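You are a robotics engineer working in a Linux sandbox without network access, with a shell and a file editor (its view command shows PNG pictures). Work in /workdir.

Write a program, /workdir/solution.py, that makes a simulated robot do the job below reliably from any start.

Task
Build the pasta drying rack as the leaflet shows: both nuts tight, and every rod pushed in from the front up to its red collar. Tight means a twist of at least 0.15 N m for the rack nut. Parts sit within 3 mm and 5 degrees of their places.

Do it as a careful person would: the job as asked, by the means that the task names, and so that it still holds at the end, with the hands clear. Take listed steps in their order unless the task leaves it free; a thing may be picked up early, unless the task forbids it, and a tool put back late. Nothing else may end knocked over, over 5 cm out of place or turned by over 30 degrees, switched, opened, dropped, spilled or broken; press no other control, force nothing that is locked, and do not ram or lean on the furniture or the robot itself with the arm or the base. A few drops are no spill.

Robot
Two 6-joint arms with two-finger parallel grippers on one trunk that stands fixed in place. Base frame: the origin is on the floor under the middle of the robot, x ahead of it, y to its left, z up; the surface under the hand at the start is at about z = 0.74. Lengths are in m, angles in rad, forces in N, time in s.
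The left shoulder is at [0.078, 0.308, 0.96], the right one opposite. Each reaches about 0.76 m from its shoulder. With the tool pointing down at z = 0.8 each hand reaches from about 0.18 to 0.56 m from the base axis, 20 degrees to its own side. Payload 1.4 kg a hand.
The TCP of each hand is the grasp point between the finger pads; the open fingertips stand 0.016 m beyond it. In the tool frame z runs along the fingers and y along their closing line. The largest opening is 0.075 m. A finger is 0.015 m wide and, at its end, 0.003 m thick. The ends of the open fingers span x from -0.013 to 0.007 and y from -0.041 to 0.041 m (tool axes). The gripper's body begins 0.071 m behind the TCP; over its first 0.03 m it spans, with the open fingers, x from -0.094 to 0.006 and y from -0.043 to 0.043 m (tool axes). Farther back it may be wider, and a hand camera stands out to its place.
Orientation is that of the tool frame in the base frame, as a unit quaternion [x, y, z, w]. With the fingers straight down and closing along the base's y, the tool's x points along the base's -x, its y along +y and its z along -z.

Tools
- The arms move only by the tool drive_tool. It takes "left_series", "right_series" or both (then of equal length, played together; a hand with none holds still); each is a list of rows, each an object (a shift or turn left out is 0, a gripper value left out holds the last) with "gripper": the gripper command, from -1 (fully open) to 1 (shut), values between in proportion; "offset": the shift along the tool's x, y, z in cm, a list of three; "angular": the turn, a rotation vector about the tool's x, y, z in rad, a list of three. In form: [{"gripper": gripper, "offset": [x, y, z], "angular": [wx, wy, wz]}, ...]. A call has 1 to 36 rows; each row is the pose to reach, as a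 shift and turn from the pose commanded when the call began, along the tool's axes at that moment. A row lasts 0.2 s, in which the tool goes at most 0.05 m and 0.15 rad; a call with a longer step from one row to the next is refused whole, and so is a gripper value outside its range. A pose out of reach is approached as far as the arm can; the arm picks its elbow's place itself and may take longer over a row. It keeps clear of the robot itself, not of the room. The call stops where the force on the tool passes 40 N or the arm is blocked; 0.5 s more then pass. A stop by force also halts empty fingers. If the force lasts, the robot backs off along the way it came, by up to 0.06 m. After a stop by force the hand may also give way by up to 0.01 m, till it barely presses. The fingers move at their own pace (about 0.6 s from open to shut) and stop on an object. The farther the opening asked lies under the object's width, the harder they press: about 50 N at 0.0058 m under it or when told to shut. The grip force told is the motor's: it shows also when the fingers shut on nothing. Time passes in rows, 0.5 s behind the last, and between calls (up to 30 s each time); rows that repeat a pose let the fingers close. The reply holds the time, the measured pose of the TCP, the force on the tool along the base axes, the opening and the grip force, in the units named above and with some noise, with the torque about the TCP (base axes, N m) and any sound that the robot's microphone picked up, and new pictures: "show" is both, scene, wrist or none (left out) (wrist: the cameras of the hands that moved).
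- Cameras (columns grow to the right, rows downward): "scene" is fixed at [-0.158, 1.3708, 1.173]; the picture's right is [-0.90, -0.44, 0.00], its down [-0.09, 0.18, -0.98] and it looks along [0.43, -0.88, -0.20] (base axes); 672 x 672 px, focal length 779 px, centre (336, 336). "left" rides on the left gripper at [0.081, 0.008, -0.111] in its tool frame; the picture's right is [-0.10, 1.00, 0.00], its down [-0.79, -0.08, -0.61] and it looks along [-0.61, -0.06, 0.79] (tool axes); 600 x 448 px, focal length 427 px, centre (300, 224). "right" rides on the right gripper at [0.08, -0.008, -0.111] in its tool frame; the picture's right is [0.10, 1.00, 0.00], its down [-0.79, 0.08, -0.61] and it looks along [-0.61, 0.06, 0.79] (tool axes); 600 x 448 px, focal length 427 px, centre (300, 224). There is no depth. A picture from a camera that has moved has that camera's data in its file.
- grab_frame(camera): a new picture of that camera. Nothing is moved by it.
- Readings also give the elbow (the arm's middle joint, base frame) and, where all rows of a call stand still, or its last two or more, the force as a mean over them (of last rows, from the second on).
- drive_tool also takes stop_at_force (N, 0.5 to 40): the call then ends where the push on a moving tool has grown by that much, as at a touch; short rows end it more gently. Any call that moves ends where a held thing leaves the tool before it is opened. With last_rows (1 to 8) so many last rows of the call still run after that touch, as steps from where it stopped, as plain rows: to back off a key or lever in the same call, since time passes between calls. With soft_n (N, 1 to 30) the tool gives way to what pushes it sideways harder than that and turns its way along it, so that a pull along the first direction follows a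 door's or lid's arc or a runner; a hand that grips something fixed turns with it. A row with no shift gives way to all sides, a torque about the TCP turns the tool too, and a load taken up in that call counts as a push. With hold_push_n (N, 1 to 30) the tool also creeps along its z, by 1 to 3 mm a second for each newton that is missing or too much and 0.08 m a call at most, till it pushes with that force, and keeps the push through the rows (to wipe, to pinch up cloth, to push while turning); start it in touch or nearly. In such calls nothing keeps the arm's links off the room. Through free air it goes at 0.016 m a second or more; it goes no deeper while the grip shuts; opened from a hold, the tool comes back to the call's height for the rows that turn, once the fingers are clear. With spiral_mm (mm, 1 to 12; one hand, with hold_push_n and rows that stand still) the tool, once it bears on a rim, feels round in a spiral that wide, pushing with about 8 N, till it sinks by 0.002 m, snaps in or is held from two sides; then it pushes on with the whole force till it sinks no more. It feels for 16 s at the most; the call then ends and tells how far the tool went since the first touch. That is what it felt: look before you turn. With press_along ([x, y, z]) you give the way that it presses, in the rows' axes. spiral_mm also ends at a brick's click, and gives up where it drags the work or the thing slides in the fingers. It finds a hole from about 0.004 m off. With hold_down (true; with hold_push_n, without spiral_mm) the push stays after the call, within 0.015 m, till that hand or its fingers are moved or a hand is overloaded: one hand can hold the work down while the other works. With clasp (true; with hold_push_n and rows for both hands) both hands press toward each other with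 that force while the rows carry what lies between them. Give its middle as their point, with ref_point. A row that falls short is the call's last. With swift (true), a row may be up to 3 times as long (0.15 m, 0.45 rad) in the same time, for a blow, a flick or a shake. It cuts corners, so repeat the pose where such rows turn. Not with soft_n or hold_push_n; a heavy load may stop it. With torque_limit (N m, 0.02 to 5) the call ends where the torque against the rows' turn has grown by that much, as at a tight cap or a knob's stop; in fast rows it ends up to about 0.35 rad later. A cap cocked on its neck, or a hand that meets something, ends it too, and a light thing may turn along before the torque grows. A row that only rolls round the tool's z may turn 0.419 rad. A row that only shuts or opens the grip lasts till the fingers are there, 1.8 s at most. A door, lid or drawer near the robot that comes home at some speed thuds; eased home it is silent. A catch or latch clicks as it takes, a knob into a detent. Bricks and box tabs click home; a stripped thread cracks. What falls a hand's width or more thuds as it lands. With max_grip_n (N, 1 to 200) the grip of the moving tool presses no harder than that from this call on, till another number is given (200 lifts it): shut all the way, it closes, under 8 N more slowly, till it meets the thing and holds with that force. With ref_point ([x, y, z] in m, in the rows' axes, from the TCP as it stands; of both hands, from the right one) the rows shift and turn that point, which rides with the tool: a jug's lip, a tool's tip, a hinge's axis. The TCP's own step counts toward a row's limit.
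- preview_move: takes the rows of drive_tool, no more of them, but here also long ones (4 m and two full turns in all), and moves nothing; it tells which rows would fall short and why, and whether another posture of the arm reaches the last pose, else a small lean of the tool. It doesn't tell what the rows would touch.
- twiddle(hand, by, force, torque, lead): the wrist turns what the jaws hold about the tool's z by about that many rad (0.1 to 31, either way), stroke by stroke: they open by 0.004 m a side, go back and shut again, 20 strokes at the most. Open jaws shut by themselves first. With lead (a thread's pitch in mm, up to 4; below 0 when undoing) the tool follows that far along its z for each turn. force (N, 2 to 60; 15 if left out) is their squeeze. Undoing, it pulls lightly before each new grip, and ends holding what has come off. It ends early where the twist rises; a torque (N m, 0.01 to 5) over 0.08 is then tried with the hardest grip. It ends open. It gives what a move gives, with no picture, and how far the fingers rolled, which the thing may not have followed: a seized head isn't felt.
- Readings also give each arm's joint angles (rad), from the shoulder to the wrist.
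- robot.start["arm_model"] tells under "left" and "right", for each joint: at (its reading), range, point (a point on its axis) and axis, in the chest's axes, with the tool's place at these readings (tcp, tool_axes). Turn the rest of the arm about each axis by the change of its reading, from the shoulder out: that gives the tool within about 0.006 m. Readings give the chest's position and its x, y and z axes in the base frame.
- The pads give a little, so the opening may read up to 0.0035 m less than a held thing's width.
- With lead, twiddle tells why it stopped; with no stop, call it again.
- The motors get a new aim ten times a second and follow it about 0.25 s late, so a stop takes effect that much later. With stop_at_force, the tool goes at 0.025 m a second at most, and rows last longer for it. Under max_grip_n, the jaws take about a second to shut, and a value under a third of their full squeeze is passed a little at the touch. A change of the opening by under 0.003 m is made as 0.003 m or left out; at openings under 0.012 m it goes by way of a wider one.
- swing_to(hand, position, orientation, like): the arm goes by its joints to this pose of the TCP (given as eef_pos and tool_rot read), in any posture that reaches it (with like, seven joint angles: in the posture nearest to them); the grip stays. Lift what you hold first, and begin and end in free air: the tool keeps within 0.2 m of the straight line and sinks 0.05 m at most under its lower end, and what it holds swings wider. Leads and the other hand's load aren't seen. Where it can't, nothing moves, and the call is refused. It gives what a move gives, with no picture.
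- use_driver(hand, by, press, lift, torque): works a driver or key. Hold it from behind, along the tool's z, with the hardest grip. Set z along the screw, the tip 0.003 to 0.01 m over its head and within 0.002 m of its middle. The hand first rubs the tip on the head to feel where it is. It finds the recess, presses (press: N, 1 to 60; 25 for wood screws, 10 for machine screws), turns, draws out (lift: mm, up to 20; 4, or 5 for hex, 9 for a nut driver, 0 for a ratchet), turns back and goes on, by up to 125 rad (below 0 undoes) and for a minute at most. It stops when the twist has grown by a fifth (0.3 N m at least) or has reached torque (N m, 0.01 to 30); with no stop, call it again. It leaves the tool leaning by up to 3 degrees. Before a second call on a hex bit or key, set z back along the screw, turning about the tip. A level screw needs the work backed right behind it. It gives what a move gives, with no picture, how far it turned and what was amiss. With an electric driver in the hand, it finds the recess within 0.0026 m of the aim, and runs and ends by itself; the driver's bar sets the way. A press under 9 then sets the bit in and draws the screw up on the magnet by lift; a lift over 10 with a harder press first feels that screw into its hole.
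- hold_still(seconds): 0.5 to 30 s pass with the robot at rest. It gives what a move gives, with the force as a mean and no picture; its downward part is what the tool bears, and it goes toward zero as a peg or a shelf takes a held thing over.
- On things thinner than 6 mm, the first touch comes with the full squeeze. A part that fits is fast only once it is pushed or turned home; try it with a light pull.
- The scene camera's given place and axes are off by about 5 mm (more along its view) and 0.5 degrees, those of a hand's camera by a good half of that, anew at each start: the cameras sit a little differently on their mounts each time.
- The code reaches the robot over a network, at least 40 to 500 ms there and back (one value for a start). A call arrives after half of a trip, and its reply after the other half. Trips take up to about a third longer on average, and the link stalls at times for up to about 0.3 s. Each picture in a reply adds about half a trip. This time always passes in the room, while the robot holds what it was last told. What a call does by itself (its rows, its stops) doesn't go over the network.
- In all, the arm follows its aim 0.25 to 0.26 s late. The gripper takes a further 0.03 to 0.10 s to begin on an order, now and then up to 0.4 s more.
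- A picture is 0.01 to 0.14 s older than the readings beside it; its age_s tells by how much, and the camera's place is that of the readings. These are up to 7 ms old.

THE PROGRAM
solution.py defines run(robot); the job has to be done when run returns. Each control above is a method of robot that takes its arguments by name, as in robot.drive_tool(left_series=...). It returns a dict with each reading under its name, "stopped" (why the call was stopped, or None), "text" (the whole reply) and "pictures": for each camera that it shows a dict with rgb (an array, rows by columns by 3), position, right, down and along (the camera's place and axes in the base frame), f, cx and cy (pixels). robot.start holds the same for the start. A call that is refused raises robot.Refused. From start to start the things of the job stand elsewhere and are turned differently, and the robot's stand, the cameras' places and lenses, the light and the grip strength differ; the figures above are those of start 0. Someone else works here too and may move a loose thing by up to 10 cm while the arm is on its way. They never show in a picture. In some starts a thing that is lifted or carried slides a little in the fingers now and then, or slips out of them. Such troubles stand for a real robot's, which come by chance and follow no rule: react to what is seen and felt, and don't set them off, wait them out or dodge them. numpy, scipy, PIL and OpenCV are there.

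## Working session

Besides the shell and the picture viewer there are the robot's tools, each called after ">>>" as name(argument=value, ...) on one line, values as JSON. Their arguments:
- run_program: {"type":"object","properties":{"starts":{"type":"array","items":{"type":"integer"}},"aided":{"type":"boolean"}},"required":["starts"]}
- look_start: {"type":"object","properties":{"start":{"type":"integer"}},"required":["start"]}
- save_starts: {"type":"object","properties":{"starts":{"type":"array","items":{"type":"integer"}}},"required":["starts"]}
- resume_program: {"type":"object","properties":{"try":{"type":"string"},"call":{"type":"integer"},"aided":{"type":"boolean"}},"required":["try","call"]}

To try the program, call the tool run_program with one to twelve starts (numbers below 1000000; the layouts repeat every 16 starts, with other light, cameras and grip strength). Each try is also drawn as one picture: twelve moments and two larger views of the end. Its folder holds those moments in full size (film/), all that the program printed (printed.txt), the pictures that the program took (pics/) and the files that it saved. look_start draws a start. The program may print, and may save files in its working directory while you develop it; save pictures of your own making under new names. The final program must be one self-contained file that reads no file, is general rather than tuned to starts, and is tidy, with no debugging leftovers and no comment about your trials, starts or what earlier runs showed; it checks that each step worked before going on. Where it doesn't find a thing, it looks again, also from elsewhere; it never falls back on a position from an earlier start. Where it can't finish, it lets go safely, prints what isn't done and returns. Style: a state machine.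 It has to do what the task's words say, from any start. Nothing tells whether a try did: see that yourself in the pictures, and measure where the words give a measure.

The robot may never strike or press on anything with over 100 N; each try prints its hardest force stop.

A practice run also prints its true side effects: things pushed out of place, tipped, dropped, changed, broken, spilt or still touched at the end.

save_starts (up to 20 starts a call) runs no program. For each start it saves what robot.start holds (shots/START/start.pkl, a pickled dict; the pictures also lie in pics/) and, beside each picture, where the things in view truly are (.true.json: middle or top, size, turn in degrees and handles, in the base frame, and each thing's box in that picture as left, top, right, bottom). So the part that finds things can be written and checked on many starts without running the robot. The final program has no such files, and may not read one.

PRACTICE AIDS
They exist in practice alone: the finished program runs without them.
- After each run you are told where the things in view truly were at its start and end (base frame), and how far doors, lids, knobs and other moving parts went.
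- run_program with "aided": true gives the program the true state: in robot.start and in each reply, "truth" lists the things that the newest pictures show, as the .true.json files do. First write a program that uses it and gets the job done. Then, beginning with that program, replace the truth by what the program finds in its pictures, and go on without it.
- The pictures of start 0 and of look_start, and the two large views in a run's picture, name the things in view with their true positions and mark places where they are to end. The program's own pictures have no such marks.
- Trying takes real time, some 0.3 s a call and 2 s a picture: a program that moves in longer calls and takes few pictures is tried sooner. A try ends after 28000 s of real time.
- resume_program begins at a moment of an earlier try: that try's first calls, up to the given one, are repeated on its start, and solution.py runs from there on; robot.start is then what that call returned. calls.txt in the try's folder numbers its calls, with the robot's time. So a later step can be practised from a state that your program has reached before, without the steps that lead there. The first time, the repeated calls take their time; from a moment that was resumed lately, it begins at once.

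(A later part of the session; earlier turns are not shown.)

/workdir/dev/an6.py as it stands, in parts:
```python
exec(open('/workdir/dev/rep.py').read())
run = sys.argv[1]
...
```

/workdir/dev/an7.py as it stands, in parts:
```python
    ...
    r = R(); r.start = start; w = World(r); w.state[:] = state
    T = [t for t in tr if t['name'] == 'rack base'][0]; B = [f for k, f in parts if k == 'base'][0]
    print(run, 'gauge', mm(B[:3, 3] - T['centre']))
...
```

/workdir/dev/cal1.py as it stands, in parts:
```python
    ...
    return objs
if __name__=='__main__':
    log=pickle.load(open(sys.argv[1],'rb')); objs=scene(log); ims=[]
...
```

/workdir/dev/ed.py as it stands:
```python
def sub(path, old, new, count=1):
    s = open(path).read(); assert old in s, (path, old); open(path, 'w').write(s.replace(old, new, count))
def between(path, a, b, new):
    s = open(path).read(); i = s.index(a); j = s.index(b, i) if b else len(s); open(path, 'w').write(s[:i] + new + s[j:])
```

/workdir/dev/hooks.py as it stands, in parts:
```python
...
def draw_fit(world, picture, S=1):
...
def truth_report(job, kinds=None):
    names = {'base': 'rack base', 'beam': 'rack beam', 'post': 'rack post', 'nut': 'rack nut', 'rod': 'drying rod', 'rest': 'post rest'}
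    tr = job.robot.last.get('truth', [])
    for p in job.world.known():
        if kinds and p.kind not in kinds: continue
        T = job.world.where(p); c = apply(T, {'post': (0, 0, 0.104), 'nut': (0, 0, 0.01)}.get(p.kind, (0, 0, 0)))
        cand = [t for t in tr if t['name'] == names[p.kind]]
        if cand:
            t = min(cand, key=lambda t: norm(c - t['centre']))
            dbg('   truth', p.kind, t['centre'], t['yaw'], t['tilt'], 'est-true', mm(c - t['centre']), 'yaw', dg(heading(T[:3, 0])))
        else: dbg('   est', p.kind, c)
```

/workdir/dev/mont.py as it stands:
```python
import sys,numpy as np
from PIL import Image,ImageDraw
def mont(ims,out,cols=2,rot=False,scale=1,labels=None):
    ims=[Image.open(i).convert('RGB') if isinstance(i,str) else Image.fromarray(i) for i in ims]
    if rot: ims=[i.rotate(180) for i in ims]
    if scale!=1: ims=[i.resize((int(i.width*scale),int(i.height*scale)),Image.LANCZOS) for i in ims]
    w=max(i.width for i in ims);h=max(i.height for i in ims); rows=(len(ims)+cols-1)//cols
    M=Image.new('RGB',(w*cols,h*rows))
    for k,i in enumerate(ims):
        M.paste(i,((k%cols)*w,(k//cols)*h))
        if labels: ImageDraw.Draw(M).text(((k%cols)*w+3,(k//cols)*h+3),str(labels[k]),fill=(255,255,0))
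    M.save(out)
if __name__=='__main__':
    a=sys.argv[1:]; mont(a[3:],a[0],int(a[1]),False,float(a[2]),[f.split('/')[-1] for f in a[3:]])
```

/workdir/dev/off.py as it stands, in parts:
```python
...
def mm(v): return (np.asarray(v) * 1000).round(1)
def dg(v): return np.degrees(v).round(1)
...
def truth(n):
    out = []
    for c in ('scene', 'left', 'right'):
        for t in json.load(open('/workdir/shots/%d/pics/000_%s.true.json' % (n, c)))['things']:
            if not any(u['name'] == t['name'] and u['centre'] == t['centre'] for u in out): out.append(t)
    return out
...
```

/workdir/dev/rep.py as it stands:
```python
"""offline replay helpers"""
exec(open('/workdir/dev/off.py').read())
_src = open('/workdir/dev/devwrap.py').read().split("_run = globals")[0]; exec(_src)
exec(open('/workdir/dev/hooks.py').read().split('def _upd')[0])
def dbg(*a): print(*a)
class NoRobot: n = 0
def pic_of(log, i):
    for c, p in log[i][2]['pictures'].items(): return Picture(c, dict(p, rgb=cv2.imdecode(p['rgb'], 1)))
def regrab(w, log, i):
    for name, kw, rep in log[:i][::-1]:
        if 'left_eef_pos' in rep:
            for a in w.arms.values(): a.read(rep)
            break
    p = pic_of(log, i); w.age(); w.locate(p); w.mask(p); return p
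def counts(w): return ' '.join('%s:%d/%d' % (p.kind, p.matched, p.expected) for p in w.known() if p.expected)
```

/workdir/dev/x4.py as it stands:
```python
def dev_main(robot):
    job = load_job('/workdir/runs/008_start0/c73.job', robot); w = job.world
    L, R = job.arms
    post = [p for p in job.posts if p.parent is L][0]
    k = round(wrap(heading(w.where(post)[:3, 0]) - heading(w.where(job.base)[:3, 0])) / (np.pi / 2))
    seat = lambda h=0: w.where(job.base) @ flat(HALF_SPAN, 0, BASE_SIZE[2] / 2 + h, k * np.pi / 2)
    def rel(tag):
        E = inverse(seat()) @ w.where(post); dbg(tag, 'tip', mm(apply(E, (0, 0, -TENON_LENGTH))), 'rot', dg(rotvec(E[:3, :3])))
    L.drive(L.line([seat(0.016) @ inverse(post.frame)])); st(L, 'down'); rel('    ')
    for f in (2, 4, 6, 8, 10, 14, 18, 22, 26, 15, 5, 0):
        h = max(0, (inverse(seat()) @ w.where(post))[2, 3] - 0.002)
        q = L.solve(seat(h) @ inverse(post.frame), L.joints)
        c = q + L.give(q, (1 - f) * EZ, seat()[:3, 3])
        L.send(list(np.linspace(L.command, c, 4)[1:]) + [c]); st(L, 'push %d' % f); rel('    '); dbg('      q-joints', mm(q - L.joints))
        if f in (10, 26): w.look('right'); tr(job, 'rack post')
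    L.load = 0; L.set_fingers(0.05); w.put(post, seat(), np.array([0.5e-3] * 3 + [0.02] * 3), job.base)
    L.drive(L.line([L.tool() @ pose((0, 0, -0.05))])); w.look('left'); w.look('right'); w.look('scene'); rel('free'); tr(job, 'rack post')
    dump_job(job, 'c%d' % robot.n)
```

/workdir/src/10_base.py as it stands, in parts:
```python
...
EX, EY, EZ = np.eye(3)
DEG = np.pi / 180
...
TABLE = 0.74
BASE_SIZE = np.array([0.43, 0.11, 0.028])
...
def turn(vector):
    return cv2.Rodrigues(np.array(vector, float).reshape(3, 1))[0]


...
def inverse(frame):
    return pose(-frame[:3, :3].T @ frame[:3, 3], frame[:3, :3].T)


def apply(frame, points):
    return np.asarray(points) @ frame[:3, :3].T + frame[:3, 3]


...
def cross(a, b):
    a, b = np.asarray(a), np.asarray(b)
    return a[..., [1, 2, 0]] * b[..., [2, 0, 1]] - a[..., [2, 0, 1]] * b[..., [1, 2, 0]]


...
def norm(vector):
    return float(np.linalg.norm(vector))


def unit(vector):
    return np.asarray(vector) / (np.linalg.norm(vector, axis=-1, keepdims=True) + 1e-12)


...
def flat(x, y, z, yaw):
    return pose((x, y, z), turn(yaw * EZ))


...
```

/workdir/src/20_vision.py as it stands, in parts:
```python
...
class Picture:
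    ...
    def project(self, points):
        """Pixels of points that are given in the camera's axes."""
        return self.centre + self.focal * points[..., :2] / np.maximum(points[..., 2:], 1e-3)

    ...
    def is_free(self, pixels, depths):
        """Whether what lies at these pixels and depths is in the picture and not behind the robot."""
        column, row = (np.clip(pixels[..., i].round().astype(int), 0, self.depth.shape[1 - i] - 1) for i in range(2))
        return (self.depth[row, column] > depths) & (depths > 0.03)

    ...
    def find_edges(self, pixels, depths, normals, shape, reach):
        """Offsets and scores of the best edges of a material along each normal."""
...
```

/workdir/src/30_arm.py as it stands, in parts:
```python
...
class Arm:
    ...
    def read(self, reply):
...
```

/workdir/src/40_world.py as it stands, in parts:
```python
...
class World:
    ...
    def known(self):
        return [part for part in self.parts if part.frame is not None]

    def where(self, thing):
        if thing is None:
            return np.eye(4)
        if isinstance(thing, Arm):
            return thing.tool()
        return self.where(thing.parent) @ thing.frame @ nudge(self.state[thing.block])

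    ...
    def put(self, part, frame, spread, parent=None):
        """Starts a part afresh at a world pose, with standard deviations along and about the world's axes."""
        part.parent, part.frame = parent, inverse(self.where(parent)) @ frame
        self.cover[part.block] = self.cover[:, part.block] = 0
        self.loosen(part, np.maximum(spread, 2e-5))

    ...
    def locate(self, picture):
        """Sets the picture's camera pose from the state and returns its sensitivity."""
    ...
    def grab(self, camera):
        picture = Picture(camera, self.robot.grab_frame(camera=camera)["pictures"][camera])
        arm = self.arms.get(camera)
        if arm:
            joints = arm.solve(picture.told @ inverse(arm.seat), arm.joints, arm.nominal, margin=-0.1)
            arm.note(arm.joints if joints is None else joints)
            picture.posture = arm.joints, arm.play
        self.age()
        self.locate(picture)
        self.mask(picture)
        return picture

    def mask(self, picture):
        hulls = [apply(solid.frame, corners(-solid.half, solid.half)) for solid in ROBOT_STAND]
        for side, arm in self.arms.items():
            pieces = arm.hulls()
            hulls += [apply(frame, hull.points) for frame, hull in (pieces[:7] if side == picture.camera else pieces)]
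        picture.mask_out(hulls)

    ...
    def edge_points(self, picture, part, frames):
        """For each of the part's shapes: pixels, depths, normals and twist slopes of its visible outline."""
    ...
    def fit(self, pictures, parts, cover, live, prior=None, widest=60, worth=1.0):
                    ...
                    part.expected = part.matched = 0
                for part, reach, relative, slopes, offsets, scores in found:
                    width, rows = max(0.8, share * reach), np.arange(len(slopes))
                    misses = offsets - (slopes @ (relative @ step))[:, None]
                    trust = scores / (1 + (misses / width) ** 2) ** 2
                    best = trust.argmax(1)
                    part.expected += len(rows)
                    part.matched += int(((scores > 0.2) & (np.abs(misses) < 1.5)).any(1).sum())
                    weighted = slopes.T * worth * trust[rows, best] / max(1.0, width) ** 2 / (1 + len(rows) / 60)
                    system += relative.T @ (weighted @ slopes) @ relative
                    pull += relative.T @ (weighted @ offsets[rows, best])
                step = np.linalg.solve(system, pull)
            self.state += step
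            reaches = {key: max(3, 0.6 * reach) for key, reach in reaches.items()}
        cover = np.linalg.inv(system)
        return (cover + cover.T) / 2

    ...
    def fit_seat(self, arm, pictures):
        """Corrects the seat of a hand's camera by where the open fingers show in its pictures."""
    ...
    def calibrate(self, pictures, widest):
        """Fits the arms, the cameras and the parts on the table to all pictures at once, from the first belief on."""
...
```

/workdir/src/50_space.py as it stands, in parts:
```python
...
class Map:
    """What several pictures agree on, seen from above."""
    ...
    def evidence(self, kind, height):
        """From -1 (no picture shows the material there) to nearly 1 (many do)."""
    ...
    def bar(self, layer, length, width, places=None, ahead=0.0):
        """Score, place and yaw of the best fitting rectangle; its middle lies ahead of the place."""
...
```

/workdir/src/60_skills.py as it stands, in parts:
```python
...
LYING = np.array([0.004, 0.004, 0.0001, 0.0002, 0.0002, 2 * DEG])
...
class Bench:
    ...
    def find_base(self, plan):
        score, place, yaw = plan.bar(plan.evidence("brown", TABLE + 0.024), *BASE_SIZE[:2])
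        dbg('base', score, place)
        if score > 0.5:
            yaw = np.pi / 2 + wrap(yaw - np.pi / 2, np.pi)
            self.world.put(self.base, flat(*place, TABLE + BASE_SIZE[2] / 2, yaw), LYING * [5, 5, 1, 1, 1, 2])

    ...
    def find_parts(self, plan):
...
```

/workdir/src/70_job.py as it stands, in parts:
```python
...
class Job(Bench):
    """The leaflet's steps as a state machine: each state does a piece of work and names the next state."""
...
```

```bash
cd /workdir; cat > dev/sv.py <<'E'
"""offline survey pipeline on logged runs"""
exec(open('/workdir/dev/rep.py').read())
import time
VERB = [0]
def dbg(*a):
    if VERB[0]: print('   ', *a)
class Player:
    n = 0
    def __init__(s, log):
        s.log = log; s.start = s.unpack(log[0][2]); s.next = None
    def unpack(s, rep): return dict(rep, pictures={c: dict(p, rgb=cv2.imdecode(p['rgb'], 1)) for c, p in rep.get('pictures', {}).items()})
    def grab_frame(s, camera): return s.next
def load(run, upto=None):
    log = pickle.load(open('/workdir/runs/%s/log.pkl' % run, 'rb')); robot = Player(log); job = Job(robot); w = job.world; pics = []; last = {}
    for name, kw, rep in log[1:upto]:
        if name == 'grab_frame':
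            robot.next = robot.unpack(rep); pics.append(w.grab(kw['camera'])); last[kw['camera']] = robot.next
        else:
            for a in job.arms: a.read(rep)
    return job, pics, last
def shares(w, pics):
    out = []
    frames = {part: w.where(part) for part in w.known()}
    for p in pics:
        m = e = 0
        for part in w.known():
            for pixels, depths, normals, shape, _ in w.edge_points(p, part, frames):
                off, sc = p.find_edges(pixels, depths, normals, shape, 3); m += ((sc > 0.2) & (np.abs(off) < 1.5)).any(1).sum(); e += len(off)
        out.append(int(100 * m / max(e, 1)))
    return out
def errors(job, n):
    T = truth(n % 16); w = job.world; out = {}
    names = {'base': 'rack base', 'beam': 'rack beam', 'post': 'rack post', 'nut': 'rack nut', 'rod': 'drying rod', 'rest': 'post rest'}
    for p in w.known():
        c = apply(w.where(p), {'post': (0, 0, 0.104), 'nut': (0, 0, 0.01)}.get(p.kind, (0, 0, 0)))
        cand = [np.array(t['centre']) for t in T if t['name'] == names[p.kind]]
        if cand:
            t = min(cand, key=lambda t: norm(c - t)); out[p] = (t[:2], c[:2])
    A = np.array([v[0] for v in out.values()]); B = np.array([v[1] for v in out.values()]); ok = np.linalg.norm(A - B, axis=1) < 0.04; A, B = A[ok], B[ok]
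    a, b = A - A.mean(0), B - B.mean(0); th = np.arctan2((a[:,0]*b[:,1]-a[:,1]*b[:,0]).sum(), (a*b).sum()); r = b - a @ turn(th * EZ)[:2, :2].T
    return 'gauge %s %.2f resid max %.1f rms %.1f' % (mm(B.mean(0) - A.mean(0)), dg(th), 1000 * np.linalg.norm(r, axis=1).max(), 1000 * np.sqrt((r ** 2).sum(1).mean()))
def seats(job, pics, last):
    for arm in job.arms:
        job.robot.next = last[arm.side]; job.world.fit_seat(arm, [p for p in pics if p.camera == arm.side])
    for p in pics: job.world.locate(p); 
if __name__ == '__main__':
  for n in map(int, sys.argv[1:]):
    job, pics, last = load('011_start%d' % n); w = job.world; t0 = time.time()
    seats(job, pics, last)
    job.find_base(Map(pics)); w.calibrate(pics, 60); print(n, 'base', shares(w, pics), '%.0fs' % (time.time() - t0))
    for widest in (15, 8):
        job.find_parts(Map(pics)); w.calibrate(pics, widest); print(n, len(w.known()), '    ', shares(w, pics), errors(job, n), '%.0fs' % (time.time() - t0))
    print('    ', counts(w))
    for i, p in enumerate(pics): cv2.imwrite('/tmp/sv_%d_%02d.jpg' % (n, i), draw_fit(w, p)[..., ::-1])
E
(python3 dev/sv.py 0 17 19 21 > /tmp/a.txt 2>&1 & python3 dev/sv.py 24 28 14 31 > /tmp/b.txt 2>&1; wait); cat /tmp/a.txt /tmp/b.txt | cut -c1-230
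```

```text
0 base [90, 35, 18, 0, 20, 71, 16, 15, 0, 78, 68, 100, 77, 67, 28, 88, 0] 5s
0 9      [62, 46, 45, 13, 36, 62, 72, 0, 0, 83, 78, 85, 73, 76, 92, 82, 98] gauge [1.3 1.2] -0.04 resid max 2.6 rms 1.3 22s
0 16      [71, 88, 85, 99, 77, 78, 87, 88, 0, 83, 84, 89, 75, 79, 84, 84, 98] gauge [4.  0.6] -0.04 resid max 2.1 rms 1.0 36s
     base:948/1380 beam:425/475 rest:717/766 post:777/794 post:671/732 nut:35/53 nut:22/34 rod:530/662 rod:391/496 rod:305/358 rod:278/373 rod:300/356 rod:422/519 rod:443/551 rod:384/468 rod:493/614
17 base [48, 68, 66, 100, 64, 49, 93, 75, 0, 58, 57, 88, 45, 69, 44, 0, 0] 3s
17 14      [78, 85, 87, 81, 67, 72, 91, 94, 95, 85, 86, 95, 81, 73, 89, 92, 61] gauge [ 1.7 -3.1] -0.17 resid max 2.0 rms 1.6 20s
17 16      [78, 85, 87, 81, 67, 72, 91, 93, 94, 85, 86, 95, 78, 74, 88, 92, 61] gauge [ 0.9 -2.5] -0.17 resid max 6.9 rms 2.4 25s
     base:912/1339 beam:453/482 rest:644/665 post:401/458 post:678/731 nut:35/55 nut:27/44 rod:528/678 rod:445/542 rod:439/513 rod:434/529 rod:380/471 rod:254/301 rod:306/384 rod:249/269 rod:240/277
19 base [73, 80, 55, 100, 63, 63, 70, 76, 0, 69, 68, 100, 34, 67, 80, 69, 0] 4s
19 16      [80, 89, 86, 95, 75, 79, 81, 85, 93, 86, 86, 90, 80, 81, 77, 92, 95] gauge [6.9 1.6] 0.16 resid max 1.8 rms 0.9 22s
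19 16      [81, 90, 86, 95, 75, 79, 81, 85, 93, 86, 86, 90, 80, 80, 77, 92, 95] gauge [6.9 1.4] 0.15 resid max 1.8 rms 0.9 26s
     base:1067/1480 beam:941/982 rest:808/816 post:780/789 post:549/581 nut:56/93 nut:78/102 rod:369/475 rod:435/542 rod:405/468 rod:465/599 rod:411/478 rod:512/636 rod:447/575 rod:429/538 rod:424/501
21 base [35, 62, 58, 0, 66, 72, 82, 100, 0, 32, 61, 0, 61, 57, 30, 0, 0] 2s
21 15      [79, 85, 87, 66, 65, 60, 94, 93, 95, 84, 89, 97, 79, 69, 83, 85, 0] gauge [6. 2.] 0.10 resid max 5.7 rms 2.1 16s
21 16      [79, 85, 87, 66, 63, 60, 95, 93, 95, 84, 89, 98, 79, 69, 84, 85, 0] gauge [4.9 1.7] 0.10 resid max 5.7 rms 2.1 21s
     base:843/1257 beam:308/339 rest:602/679 post:706/778 post:408/507 nut:24/25 nut:47/68 rod:469/581 rod:557/706 rod:556/748 rod:462/559 rod:449/565 rod:257/289 rod:351/412 rod:252/288 rod:252/297
/workdir/dev/sv.py:40: RuntimeWarning: Mean of empty slice.
  a, b = A - A.mean(0), B - B.mean(0); th = np.arctan2((a[:,0]*b[:,1]-a[:,1]*b[:,0]).sum(), (a*b).sum()); r = b - a @ turn(th * EZ)[:2, :2].T
numpy/_core/_methods.py:136: RuntimeWarning: invalid value encountered in divide
  ret = um.true_divide(
/workdir/dev/sv.py:41: RuntimeWarning: Mean of empty slice.
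  return 'gauge %s %.2f resid max %.1f rms %.1f' % (mm(B.mean(0) - A.mean(0)), dg(th), 1000 * np.linalg.norm(r, axis=1).max(), 1000 * np.sqrt((r ** 2).sum(1).mean()))
24 base [88, 50, 69, 0, 21, 57, 10, 8, 0, 66, 65, 100, 57, 66, 66, 55, 0] 5s
24 16      [71, 87, 90, 97, 84, 73, 88, 88, 37, 85, 89, 97, 78, 73, 90, 90, 89] gauge [8.2 2.7] 0.17 resid max 2.4 rms 1.4 25s
24 16      [71, 87, 89, 96, 84, 73, 87, 86, 58, 85, 89, 97, 78, 73, 89, 90, 89] gauge [8.5 2.6] 0.16 resid max 2.3 rms 1.4 30s
     base:939/1361 beam:317/347 rest:701/741 post:692/707 post:702/726 nut:33/49 nut:50/66 rod:465/568 rod:471/556 rod:426/514 rod:421/534 rod:547/664 rod:278/337 rod:399/496 rod:360/439 rod:386/445
28 base [92, 67, 76, 100, 64, 64, 96, 61, 0, 65, 55, 0, 30, 61, 53, 0, 0] 4s
28 15      [80, 80, 85, 97, 88, 71, 84, 88, 85, 90, 88, 97, 77, 71, 89, 92, 0] gauge [7.2 1.2] 0.19 resid max 1.9 rms 1.2 22s
28 16      [78, 79, 85, 98, 88, 71, 85, 88, 85, 91, 89, 97, 78, 71, 90, 92, 0] gauge [7.7 0.6] 0.17 resid max 2.0 rms 1.2 27s
     base:911/1324 beam:292/336 rest:690/709 post:731/749 post:629/686 nut:40/54 nut:13/21 rod:487/577 rod:459/570 rod:548/666 rod:467/547 rod:365/439 rod:369/428 rod:335/401 rod:277/325 rod:424/493
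14 base [45, 0, 0, 0, 0, 0, 0, 0, 57, 0, 0, 0, 45, 0, 0, 0, 0] 4s
Traceback (most recent call last):
  File "/workdir/dev/sv.py", line 52, in <module>
    job.find_parts(Map(pics)); w.calibrate(pics, widest); print(n, len(w.known()), '    ', shares(w, pics), errors(job, n), '%.0fs' % (time.time() - t0))
                                                                                                            ~~~~~~^^^^^^^^
  File "/workdir/dev/sv.py", line 41, in errors
    return 'gauge %s %.2f resid max %.1f rms %.1f' % (mm(B.mean(0) - A.mean(0)), dg(th), 1000 * np.linalg.norm(r, axis=1).max(), 1000 * np.sqrt((r ** 2).sum(1).mean()))
                                                                                                ~~~~~~~~~~~~~~~~~~~~~~~~~~~~~^^
ValueError: zero-size array to reduction operation maximum which has no identity
```

```bash
cd /workdir; cat > /tmp/t.py <<'E'
__name__ = 'x'; exec(open('/workdir/dev/sv.py').read()); VERB[0] = 1
job, pics, last = load('011_start14'); w = job.world; seats(job, pics, last)
M = Map(pics); job.find_base(M); print(w.where(job.base)[:3, 3] if job.base.frame is not None else None)
ev = M.evidence('brown', TABLE + 0.024); cv2.imwrite('/tmp/ev.png', ((ev + 1) * 127).astype(np.uint8))
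if job.base.frame is None: w.put(job.base, flat(0.498, 0.167, 0.754, 89 * DEG), LYING)
for i, p in enumerate(pics): cv2.imwrite('/tmp/sv_%02d.jpg' % i, draw_fit(w, p)[..., ::-1])
E
python3 /tmp/t.py; python3 dev/mont.py /tmp/m.png 6 0.5 /tmp/ev.png /tmp/sv_0[1-9].jpg /tmp/sv_1[0-6].jpg
```

```text
    seat left [-2.9  0.6  2.3 -2.6 -2.3  0.9] 69 72
    seat right [-2.5  1.2 -4.3 -0.6 -1.8  3.2] 68 72
    base 0.9311366081237793 [0.195 0.56 ]
[0.195 0.56  0.754]
```

View /tmp/m.png

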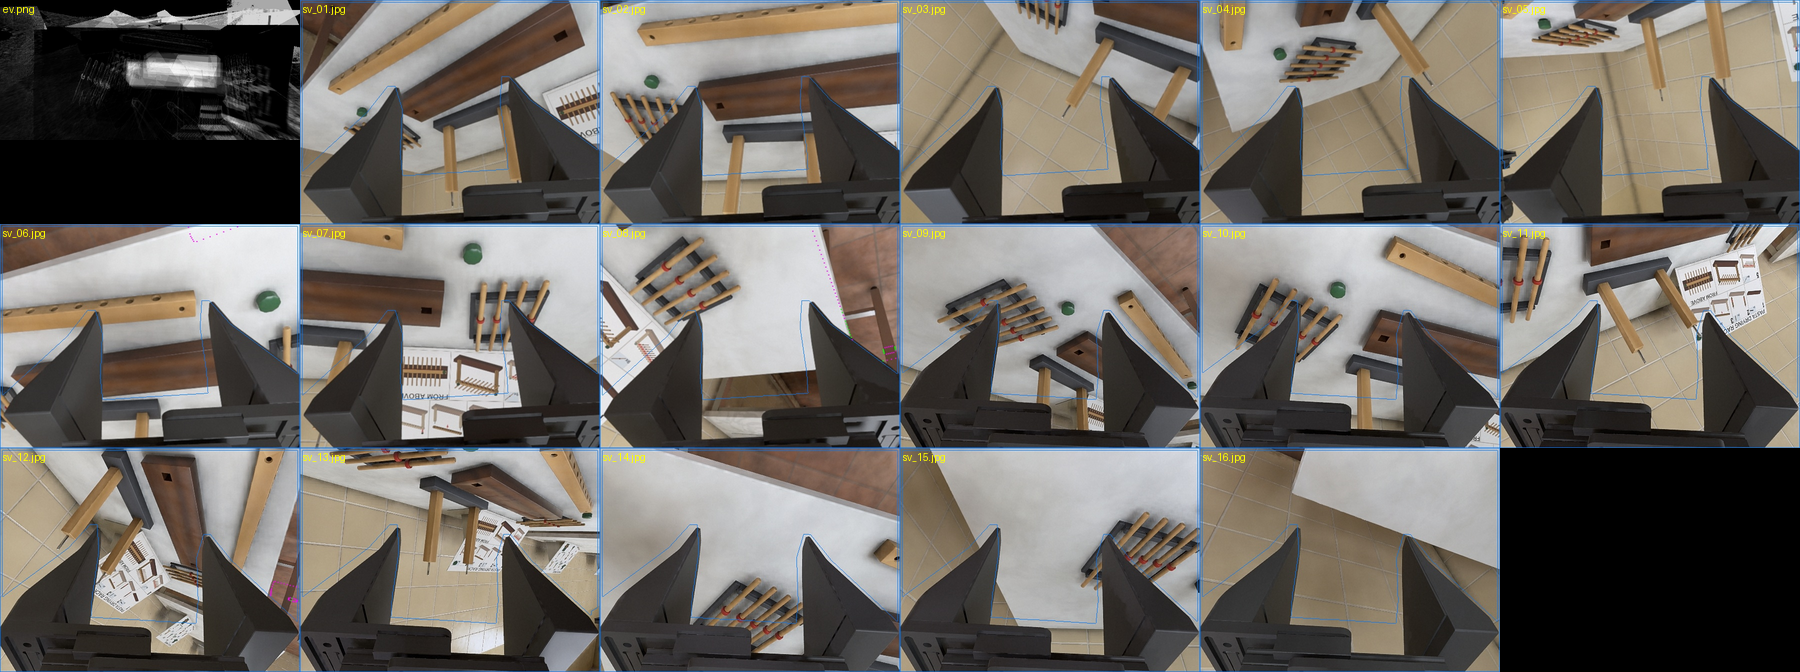

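```bash
cd /workdir; cat > /tmp/e.py <<'E'
exec(open('/workdir/dev/ed.py').read())
f='src/40_world.py'
sub(f, "weighted = slopes.T * worth * trust[rows, best] /", "weighted = slopes.T * trust[rows, best] /")
sub(f, "cover = np.linalg.inv(system)\n", "cover = np.linalg.inv(weight + worth * (system - weight))\n")
f='src/60_skills.py'
sub(f, '''        score, place, yaw = plan.bar(plan.evidence("brown", TABLE + 0.024), *BASE_SIZE[:2])''', '''        reachable = np.array(list(itertools.product(np.arange(0.27, 0.65, 0.005), np.arange(-0.3, 0.3, 0.005))))
        score, place, yaw = plan.bar(plan.evidence("brown", TABLE + 0.024), *BASE_SIZE[:2], reachable)''')
E
python3 /tmp/e.py; (python3 dev/sv.py 0 17 19 21 > /tmp/a.txt 2>&1 & python3 dev/sv.py 24 28 14 31 > /tmp/b.txt 2>&1; wait); cat /tmp/a.txt /tmp/b.txt | grep -v "base:" | cut -c1-230
```

```text
0 base [88, 70, 94, 0, 61, 71, 63, 29, 0, 83, 68, 100, 89, 66, 42, 88, 0] 5s
0 15      [71, 88, 88, 99, 78, 78, 88, 88, 0, 88, 84, 90, 77, 76, 90, 84, 98] gauge [7.7 0. ] -0.04 resid max 2.0 rms 1.1 23s
0 16      [71, 88, 88, 99, 78, 78, 89, 88, 0, 89, 85, 91, 74, 76, 90, 84, 98] gauge [7.3 0.3] 0.00 resid max 2.7 rms 1.3 28s
17 base [81, 69, 81, 100, 64, 51, 95, 75, 0, 54, 56, 88, 78, 66, 52, 0, 0] 5s
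17 15      [78, 85, 91, 82, 67, 71, 90, 95, 95, 85, 86, 93, 79, 75, 90, 92, 76] gauge [ 1.2 -1.3] -0.10 resid max 7.2 rms 2.8 20s
17 16      [78, 85, 91, 81, 68, 72, 91, 94, 96, 85, 87, 93, 78, 75, 89, 92, 76] gauge [ 0.8 -1.9] -0.09 resid max 7.0 rms 2.7 24s
19 base [78, 85, 81, 100, 63, 62, 65, 76, 0, 83, 69, 100, 60, 67, 72, 74, 0] 5s
19 16      [81, 91, 89, 94, 76, 80, 86, 86, 92, 86, 93, 91, 79, 82, 80, 92, 97] gauge [8.2 0.9] 0.13 resid max 2.6 rms 1.6 20s
19 16      [82, 91, 90, 94, 76, 81, 85, 86, 92, 88, 94, 91, 79, 82, 81, 91, 97] gauge [8.  0.8] 0.14 resid max 2.6 rms 1.6 24s
21 base [82, 66, 72, 0, 67, 73, 89, 100, 0, 60, 61, 0, 90, 51, 87, 0, 0] 5s
21 16      [80, 85, 86, 64, 66, 60, 89, 93, 96, 84, 88, 97, 81, 69, 89, 92, 0] gauge [4.4 2.2] 0.13 resid max 5.5 rms 2.3 21s
21 16      [80, 84, 87, 64, 66, 60, 89, 93, 96, 84, 88, 97, 81, 69, 89, 92, 0] gauge [4.1 2. ] 0.11 resid max 5.5 rms 2.3 25s
24 base [89, 64, 83, 0, 61, 60, 76, 45, 0, 66, 76, 100, 57, 68, 65, 50, 0] 5s
24 16      [72, 88, 92, 97, 84, 74, 89, 92, 88, 87, 92, 96, 78, 73, 89, 90, 98] gauge [10.1  2.7] 0.14 resid max 3.0 rms 1.7 21s
24 16      [72, 89, 92, 97, 84, 74, 90, 92, 89, 87, 92, 96, 78, 73, 89, 90, 98] gauge [9.6 2.9] 0.13 resid max 3.0 rms 1.7 25s
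28 base [90, 71, 84, 100, 64, 59, 98, 81, 0, 58, 72, 0, 87, 56, 100, 0, 0] 5s
28 15      [77, 80, 92, 97, 89, 61, 84, 90, 88, 90, 89, 97, 79, 70, 93, 92, 0] gauge [9.1 1. ] 0.14 resid max 2.4 rms 1.6 22s
28 15      [77, 80, 92, 98, 89, 63, 84, 90, 87, 90, 89, 97, 79, 70, 93, 92, 0] gauge [8.9 0.5] 0.12 resid max 2.4 rms 1.6 25s
14 base [85, 97, 96, 97, 82, 84, 87, 99, 100, 100, 93, 95, 91, 81, 0, 0, 0] 4s
14 15      [86, 92, 88, 95, 86, 71, 95, 89, 91, 92, 92, 94, 84, 80, 95, 91, 0] gauge [14.4 -0.1] 0.04 resid max 2.8 rms 1.8 23s
14 16      [86, 92, 89, 95, 86, 71, 95, 89, 92, 92, 92, 95, 83, 80, 95, 90, 0] gauge [13.9  0.2] 0.07 resid max 3.2 rms 1.9 28s
31 base [90, 95, 91, 99, 84, 84, 42, 90, 0, 98, 100, 89, 86, 90, 79, 89, 0] 5s
31 15      [81, 94, 93, 90, 78, 81, 62, 92, 92, 93, 92, 79, 74, 74, 60, 84, 96] gauge [7.5 0.9] 0.14 resid max 2.9 rms 1.9 24s
31 16      [82, 93, 93, 90, 77, 81, 65, 93, 91, 93, 91, 79, 74, 74, 61, 84, 96] gauge [7.1 0.8] 0.12 resid max 2.9 rms 2.0 28s
```

```bash
cd /workdir; cat > /tmp/t.py <<'E'
__name__ = 'x'; exec(open('/workdir/dev/sv.py').read())
out = []
for n in map(int, sys.argv[2:]):
    job, pics, last = load('011_start%d' % n); w = job.world
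    seats(job, pics, last); job.find_base(Map(pics)); w.calibrate(pics, 60)
    for widest in (15, 8): job.find_parts(Map(pics)); w.calibrate(pics, widest)
    pickle.dump((w.state, w.cover, [p.frame for p in w.parts]), open('/tmp/cal_%d.pkl' % n, 'wb'))
E
(python3 /tmp/t.py x 0 17 19 21 & python3 /tmp/t.py x 24 28 14 31; wait)
cat >> dev/sv.py <<'E'
def calibrated(n):
    job, pics, last = load('011_start%d' % n); w = job.world
    st, w.cover, frames = pickle.load(open('/tmp/cal_%d.pkl' % n, 'rb')); w.state[:] = st
    for p, f in zip(w.parts, frames): p.frame = f
    for p in pics: w.locate(p); w.mask(p) if p.camera == 'scene' and False else None
    return job, pics
E
cat > /tmp/t2.py <<'E'
__name__ = 'x'; exec(open('/workdir/dev/sv.py').read())
import collections
S = collections.defaultdict(list)
for n in (0, 17, 19, 21, 24, 28, 14, 31):
    job, pics = calibrated(n); w = job.world; frames = {part: w.where(part) for part in w.known()}
    for p in pics:
        if p.camera == 'scene': continue
        for part in w.known():
            for pixels, depths, normals, shape, sl in w.edge_points(p, part, frames):
                off, sc = p.find_edges(pixels, depths, normals, shape, 5); o = np.where(sc[:, 0] > 0.2, off[:, 0] * depths / p.focal * 1000, np.nan)
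                P = apply(inverse(frames[part]) @ p.frame, np.c_[(pixels - p.centre) / p.focal * depths[:, None], depths]); eye = apply(inverse(frames[part]), p.frame[:3, 3])
                for q, v in zip(P, o):
                    key = (part.kind, type(shape).__name__, shape.kind)
                    if part.kind in ('base', 'beam', 'rest') and key[1] == 'Box':
                        h = shape.half; k = 0 if h[0] - abs(q[0]) < h[1] - abs(q[1]) else 1
                        cos = (np.sign(q[k]) * eye[k] - h[k]) / norm(eye - q)
                        key += ('xy'[k], 'top' if q[2] > h[2] - 0.002 else 'bot%d' % int(cos * 4) if q[2] < -h[2] + 0.002 else 'vert')
                    if part.kind == 'rod': key += ('end' if abs(q[0]) > 0.119 else '',)
                    if part.kind == 'post': key += ('top' if q[2] > 0.188 else 'low' if q[2] < 0.002 else '',)
                    S[key].append(v)
for k in sorted(S):
    v = np.array(S[k])
    if len(v) > 40: print(k, len(v), 'found %.2f' % np.isfinite(v).mean(), 'pct', np.nanpercentile(v, [15, 50, 85]).round(2))
E
python3 /tmp/t2.py
```

```text
('base', 'Box', 'brown', 'x', 'bot0') 148 found 0.93 pct [-2.5  -1.61 -0.06]
('base', 'Box', 'brown', 'x', 'bot1') 345 found 0.65 pct [-2.5  -0.95 -0.1 ]
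('base', 'Box', 'brown', 'x', 'bot2') 130 found 0.93 pct [-1.12 -0.6  -0.13]
('base', 'Box', 'brown', 'x', 'top') 801 found 0.99 pct [-0.19  0.13  0.76]
('base', 'Box', 'brown', 'x', 'vert') 196 found 0.79 pct [-1.84  0.17  0.83]
('base', 'Box', 'brown', 'y', 'bot0') 579 found 0.50 pct [-4.99 -3.59 -2.05]
('base', 'Box', 'brown', 'y', 'bot1') 1772 found 0.51 pct [-1.51 -0.86 -0.32]
('base', 'Box', 'brown', 'y', 'bot2') 587 found 0.98 pct [-1.48 -1.05 -0.66]
('base', 'Box', 'brown', 'y', 'top') 3355 found 0.99 pct [-0.51 -0.05  0.24]
('base', 'Box', 'brown', 'y', 'vert') 164 found 0.58 pct [-3.93 -0.21  0.54]
('base', 'Opening', 'brown') 1750 found 0.99 pct [-0.58 -0.02  0.74]
('beam', 'Box', 'wood', 'x', 'bot1') 62 found 0.84 pct [-0.28  0.37  0.94]
('beam', 'Box', 'wood', 'x', 'top') 118 found 0.97 pct [-0.24  0.03  0.54]
('beam', 'Box', 'wood', 'x', 'vert') 75 found 0.99 pct [-0.3   0.19  0.67]
('beam', 'Box', 'wood', 'y', 'bot0') 938 found 0.94 pct [-3.6  -0.81  0.17]
('beam', 'Box', 'wood', 'y', 'bot1') 759 found 0.99 pct [-0.25  0.03  0.35]
('beam', 'Box', 'wood', 'y', 'bot2') 42 found 1.00 pct [0.03 0.18 0.4 ]
('beam', 'Box', 'wood', 'y', 'top') 1950 found 1.00 pct [-0.57 -0.    0.48]
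('beam', 'Box', 'wood', 'y', 'vert') 148 found 0.87 pct [-0.77  0.08  0.61]
('beam', 'Opening', 'wood') 80 found 1.00 pct [-1.81 -0.24  0.43]
('nut', 'Cylinder', 'green') 921 found 0.93 pct [-1.83 -0.44  0.96]
('post', 'Box', 'wood', '') 8119 found 0.97 pct [-0.48 -0.01  0.44]
('post', 'Box', 'wood', 'low') 1291 found 0.98 pct [-0.75 -0.08  0.4 ]
('post', 'Box', 'wood', 'top') 677 found 0.95 pct [-0.99  0.32  1.29]
('rest', 'Box', 'dark', 'x', 'bot0') 117 found 0.86 pct [-0.11  0.47  1.03]
('rest', 'Box', 'dark', 'x', 'bot1') 124 found 0.90 pct [-0.3   0.    0.71]
('rest', 'Box', 'dark', 'x', 'bot2') 131 found 1.00 pct [-0.21  0.01  0.18]
('rest', 'Box', 'dark', 'x', 'top') 433 found 0.93 pct [-0.1   0.18  0.58]
('rest', 'Box', 'dark', 'x', 'vert') 290 found 0.94 pct [-0.1   0.25  0.83]
('rest', 'Box', 'dark', 'y', 'bot0') 53 found 1.00 pct [-0.43 -0.16  0.06]
('rest', 'Box', 'dark', 'y', 'bot1') 433 found 0.99 pct [-0.26 -0.05  0.15]
('rest', 'Box', 'dark', 'y', 'bot2') 1010 found 0.94 pct [-0.34 -0.01  0.33]
('rest', 'Box', 'dark', 'y', 'bot3') 455 found 0.94 pct [-0.3  -0.01  0.3 ]
('rest', 'Box', 'dark', 'y', 'top') 1783 found 0.98 pct [-0.45 -0.06  0.22]
('rest', 'Box', 'dark', 'y', 'vert') 170 found 0.99 pct [-0.23  0.12  0.51]
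('rod', 'Cylinder', 'red', '') 5453 found 0.83 pct [-0.39  0.11  0.77]
('rod', 'Cylinder', 'wood', '') 20710 found 0.93 pct [-0.82 -0.04  0.44]
('rod', 'Cylinder', 'wood', 'end') 4721 found 0.92 pct [-1.24 -0.52  0.07]
```

```bash
cd /workdir; cat > /tmp/t2.py <<'E'
__name__ = 'x'; exec(open('/workdir/dev/sv.py').read())
tiles = []
for n in (0, 17, 19, 21, 24, 28, 14, 31):
    job, pics = calibrated(n); w = job.world
    for p in pics:
        for nut in job.nuts:
            if nut.frame is None: continue
            c = apply(w.where(nut), (0, 0, 0.01)); s = apply(inverse(p.frame), c); u = p.project(s)
            if s[2] > 0.05 and s[2] < 0.26 and 30 < u[0] < 570 and 30 < u[1] < 400 and p.is_free(u[None], s[2:])[0]:
                # re-render upright, looking at the nut
                z = unit(c - p.frame[:3, 3]); x = unit(cross(z, EZ)); y = cross(z, x); D = norm(c - p.frame[:3, 3])
                g = (np.indices((220, 220)) - 110) * 0.0002; P = c + g[1][..., None] * x + g[0][..., None] * y
                t = cv2.remap(p.image, p.project(apply(inverse(p.frame), P)).astype(np.float32), None, cv2.INTER_CUBIC)
                t = np.clip((t.clip(0) / 255) ** 0.7 * 255, 0, 255).astype(np.uint8).copy(); cv2.putText(t, '%d %d' % (np.degrees(np.arcsin(-z[2])), D * 1000), (2, 14), 0, 0.5, (255, 0, 0))
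                tiles.append((-z[2], t))
log = pickle.load(open('runs/010_start14/log.pkl', 'rb')); P = [pic_of(log, i) for i, e in enumerate(log) if e[0] == 'grab_frame']
ex = [cv2.resize(np.clip((P[i].image[y-30:y+30, x-30:x+30] / 255) ** 0.7 * 255, 0, 255).astype(np.uint8)[::-1, ::-1], (220, 220), interpolation=cv2.INTER_CUBIC) for i, x, y in ((31, 505, 148), (33, 482, 122))]
tiles = ex + [t for _, t in sorted(tiles, key=lambda t: t[0])][:12]; tiles += [tiles[0] * 0] * (14 - len(tiles))
cv2.imwrite('/tmp/m.png', np.vstack([np.hstack(tiles[:7]), np.hstack(tiles[7:])])[..., ::-1])
E
python3 /tmp/t2.py
```

```text
(no output)
```

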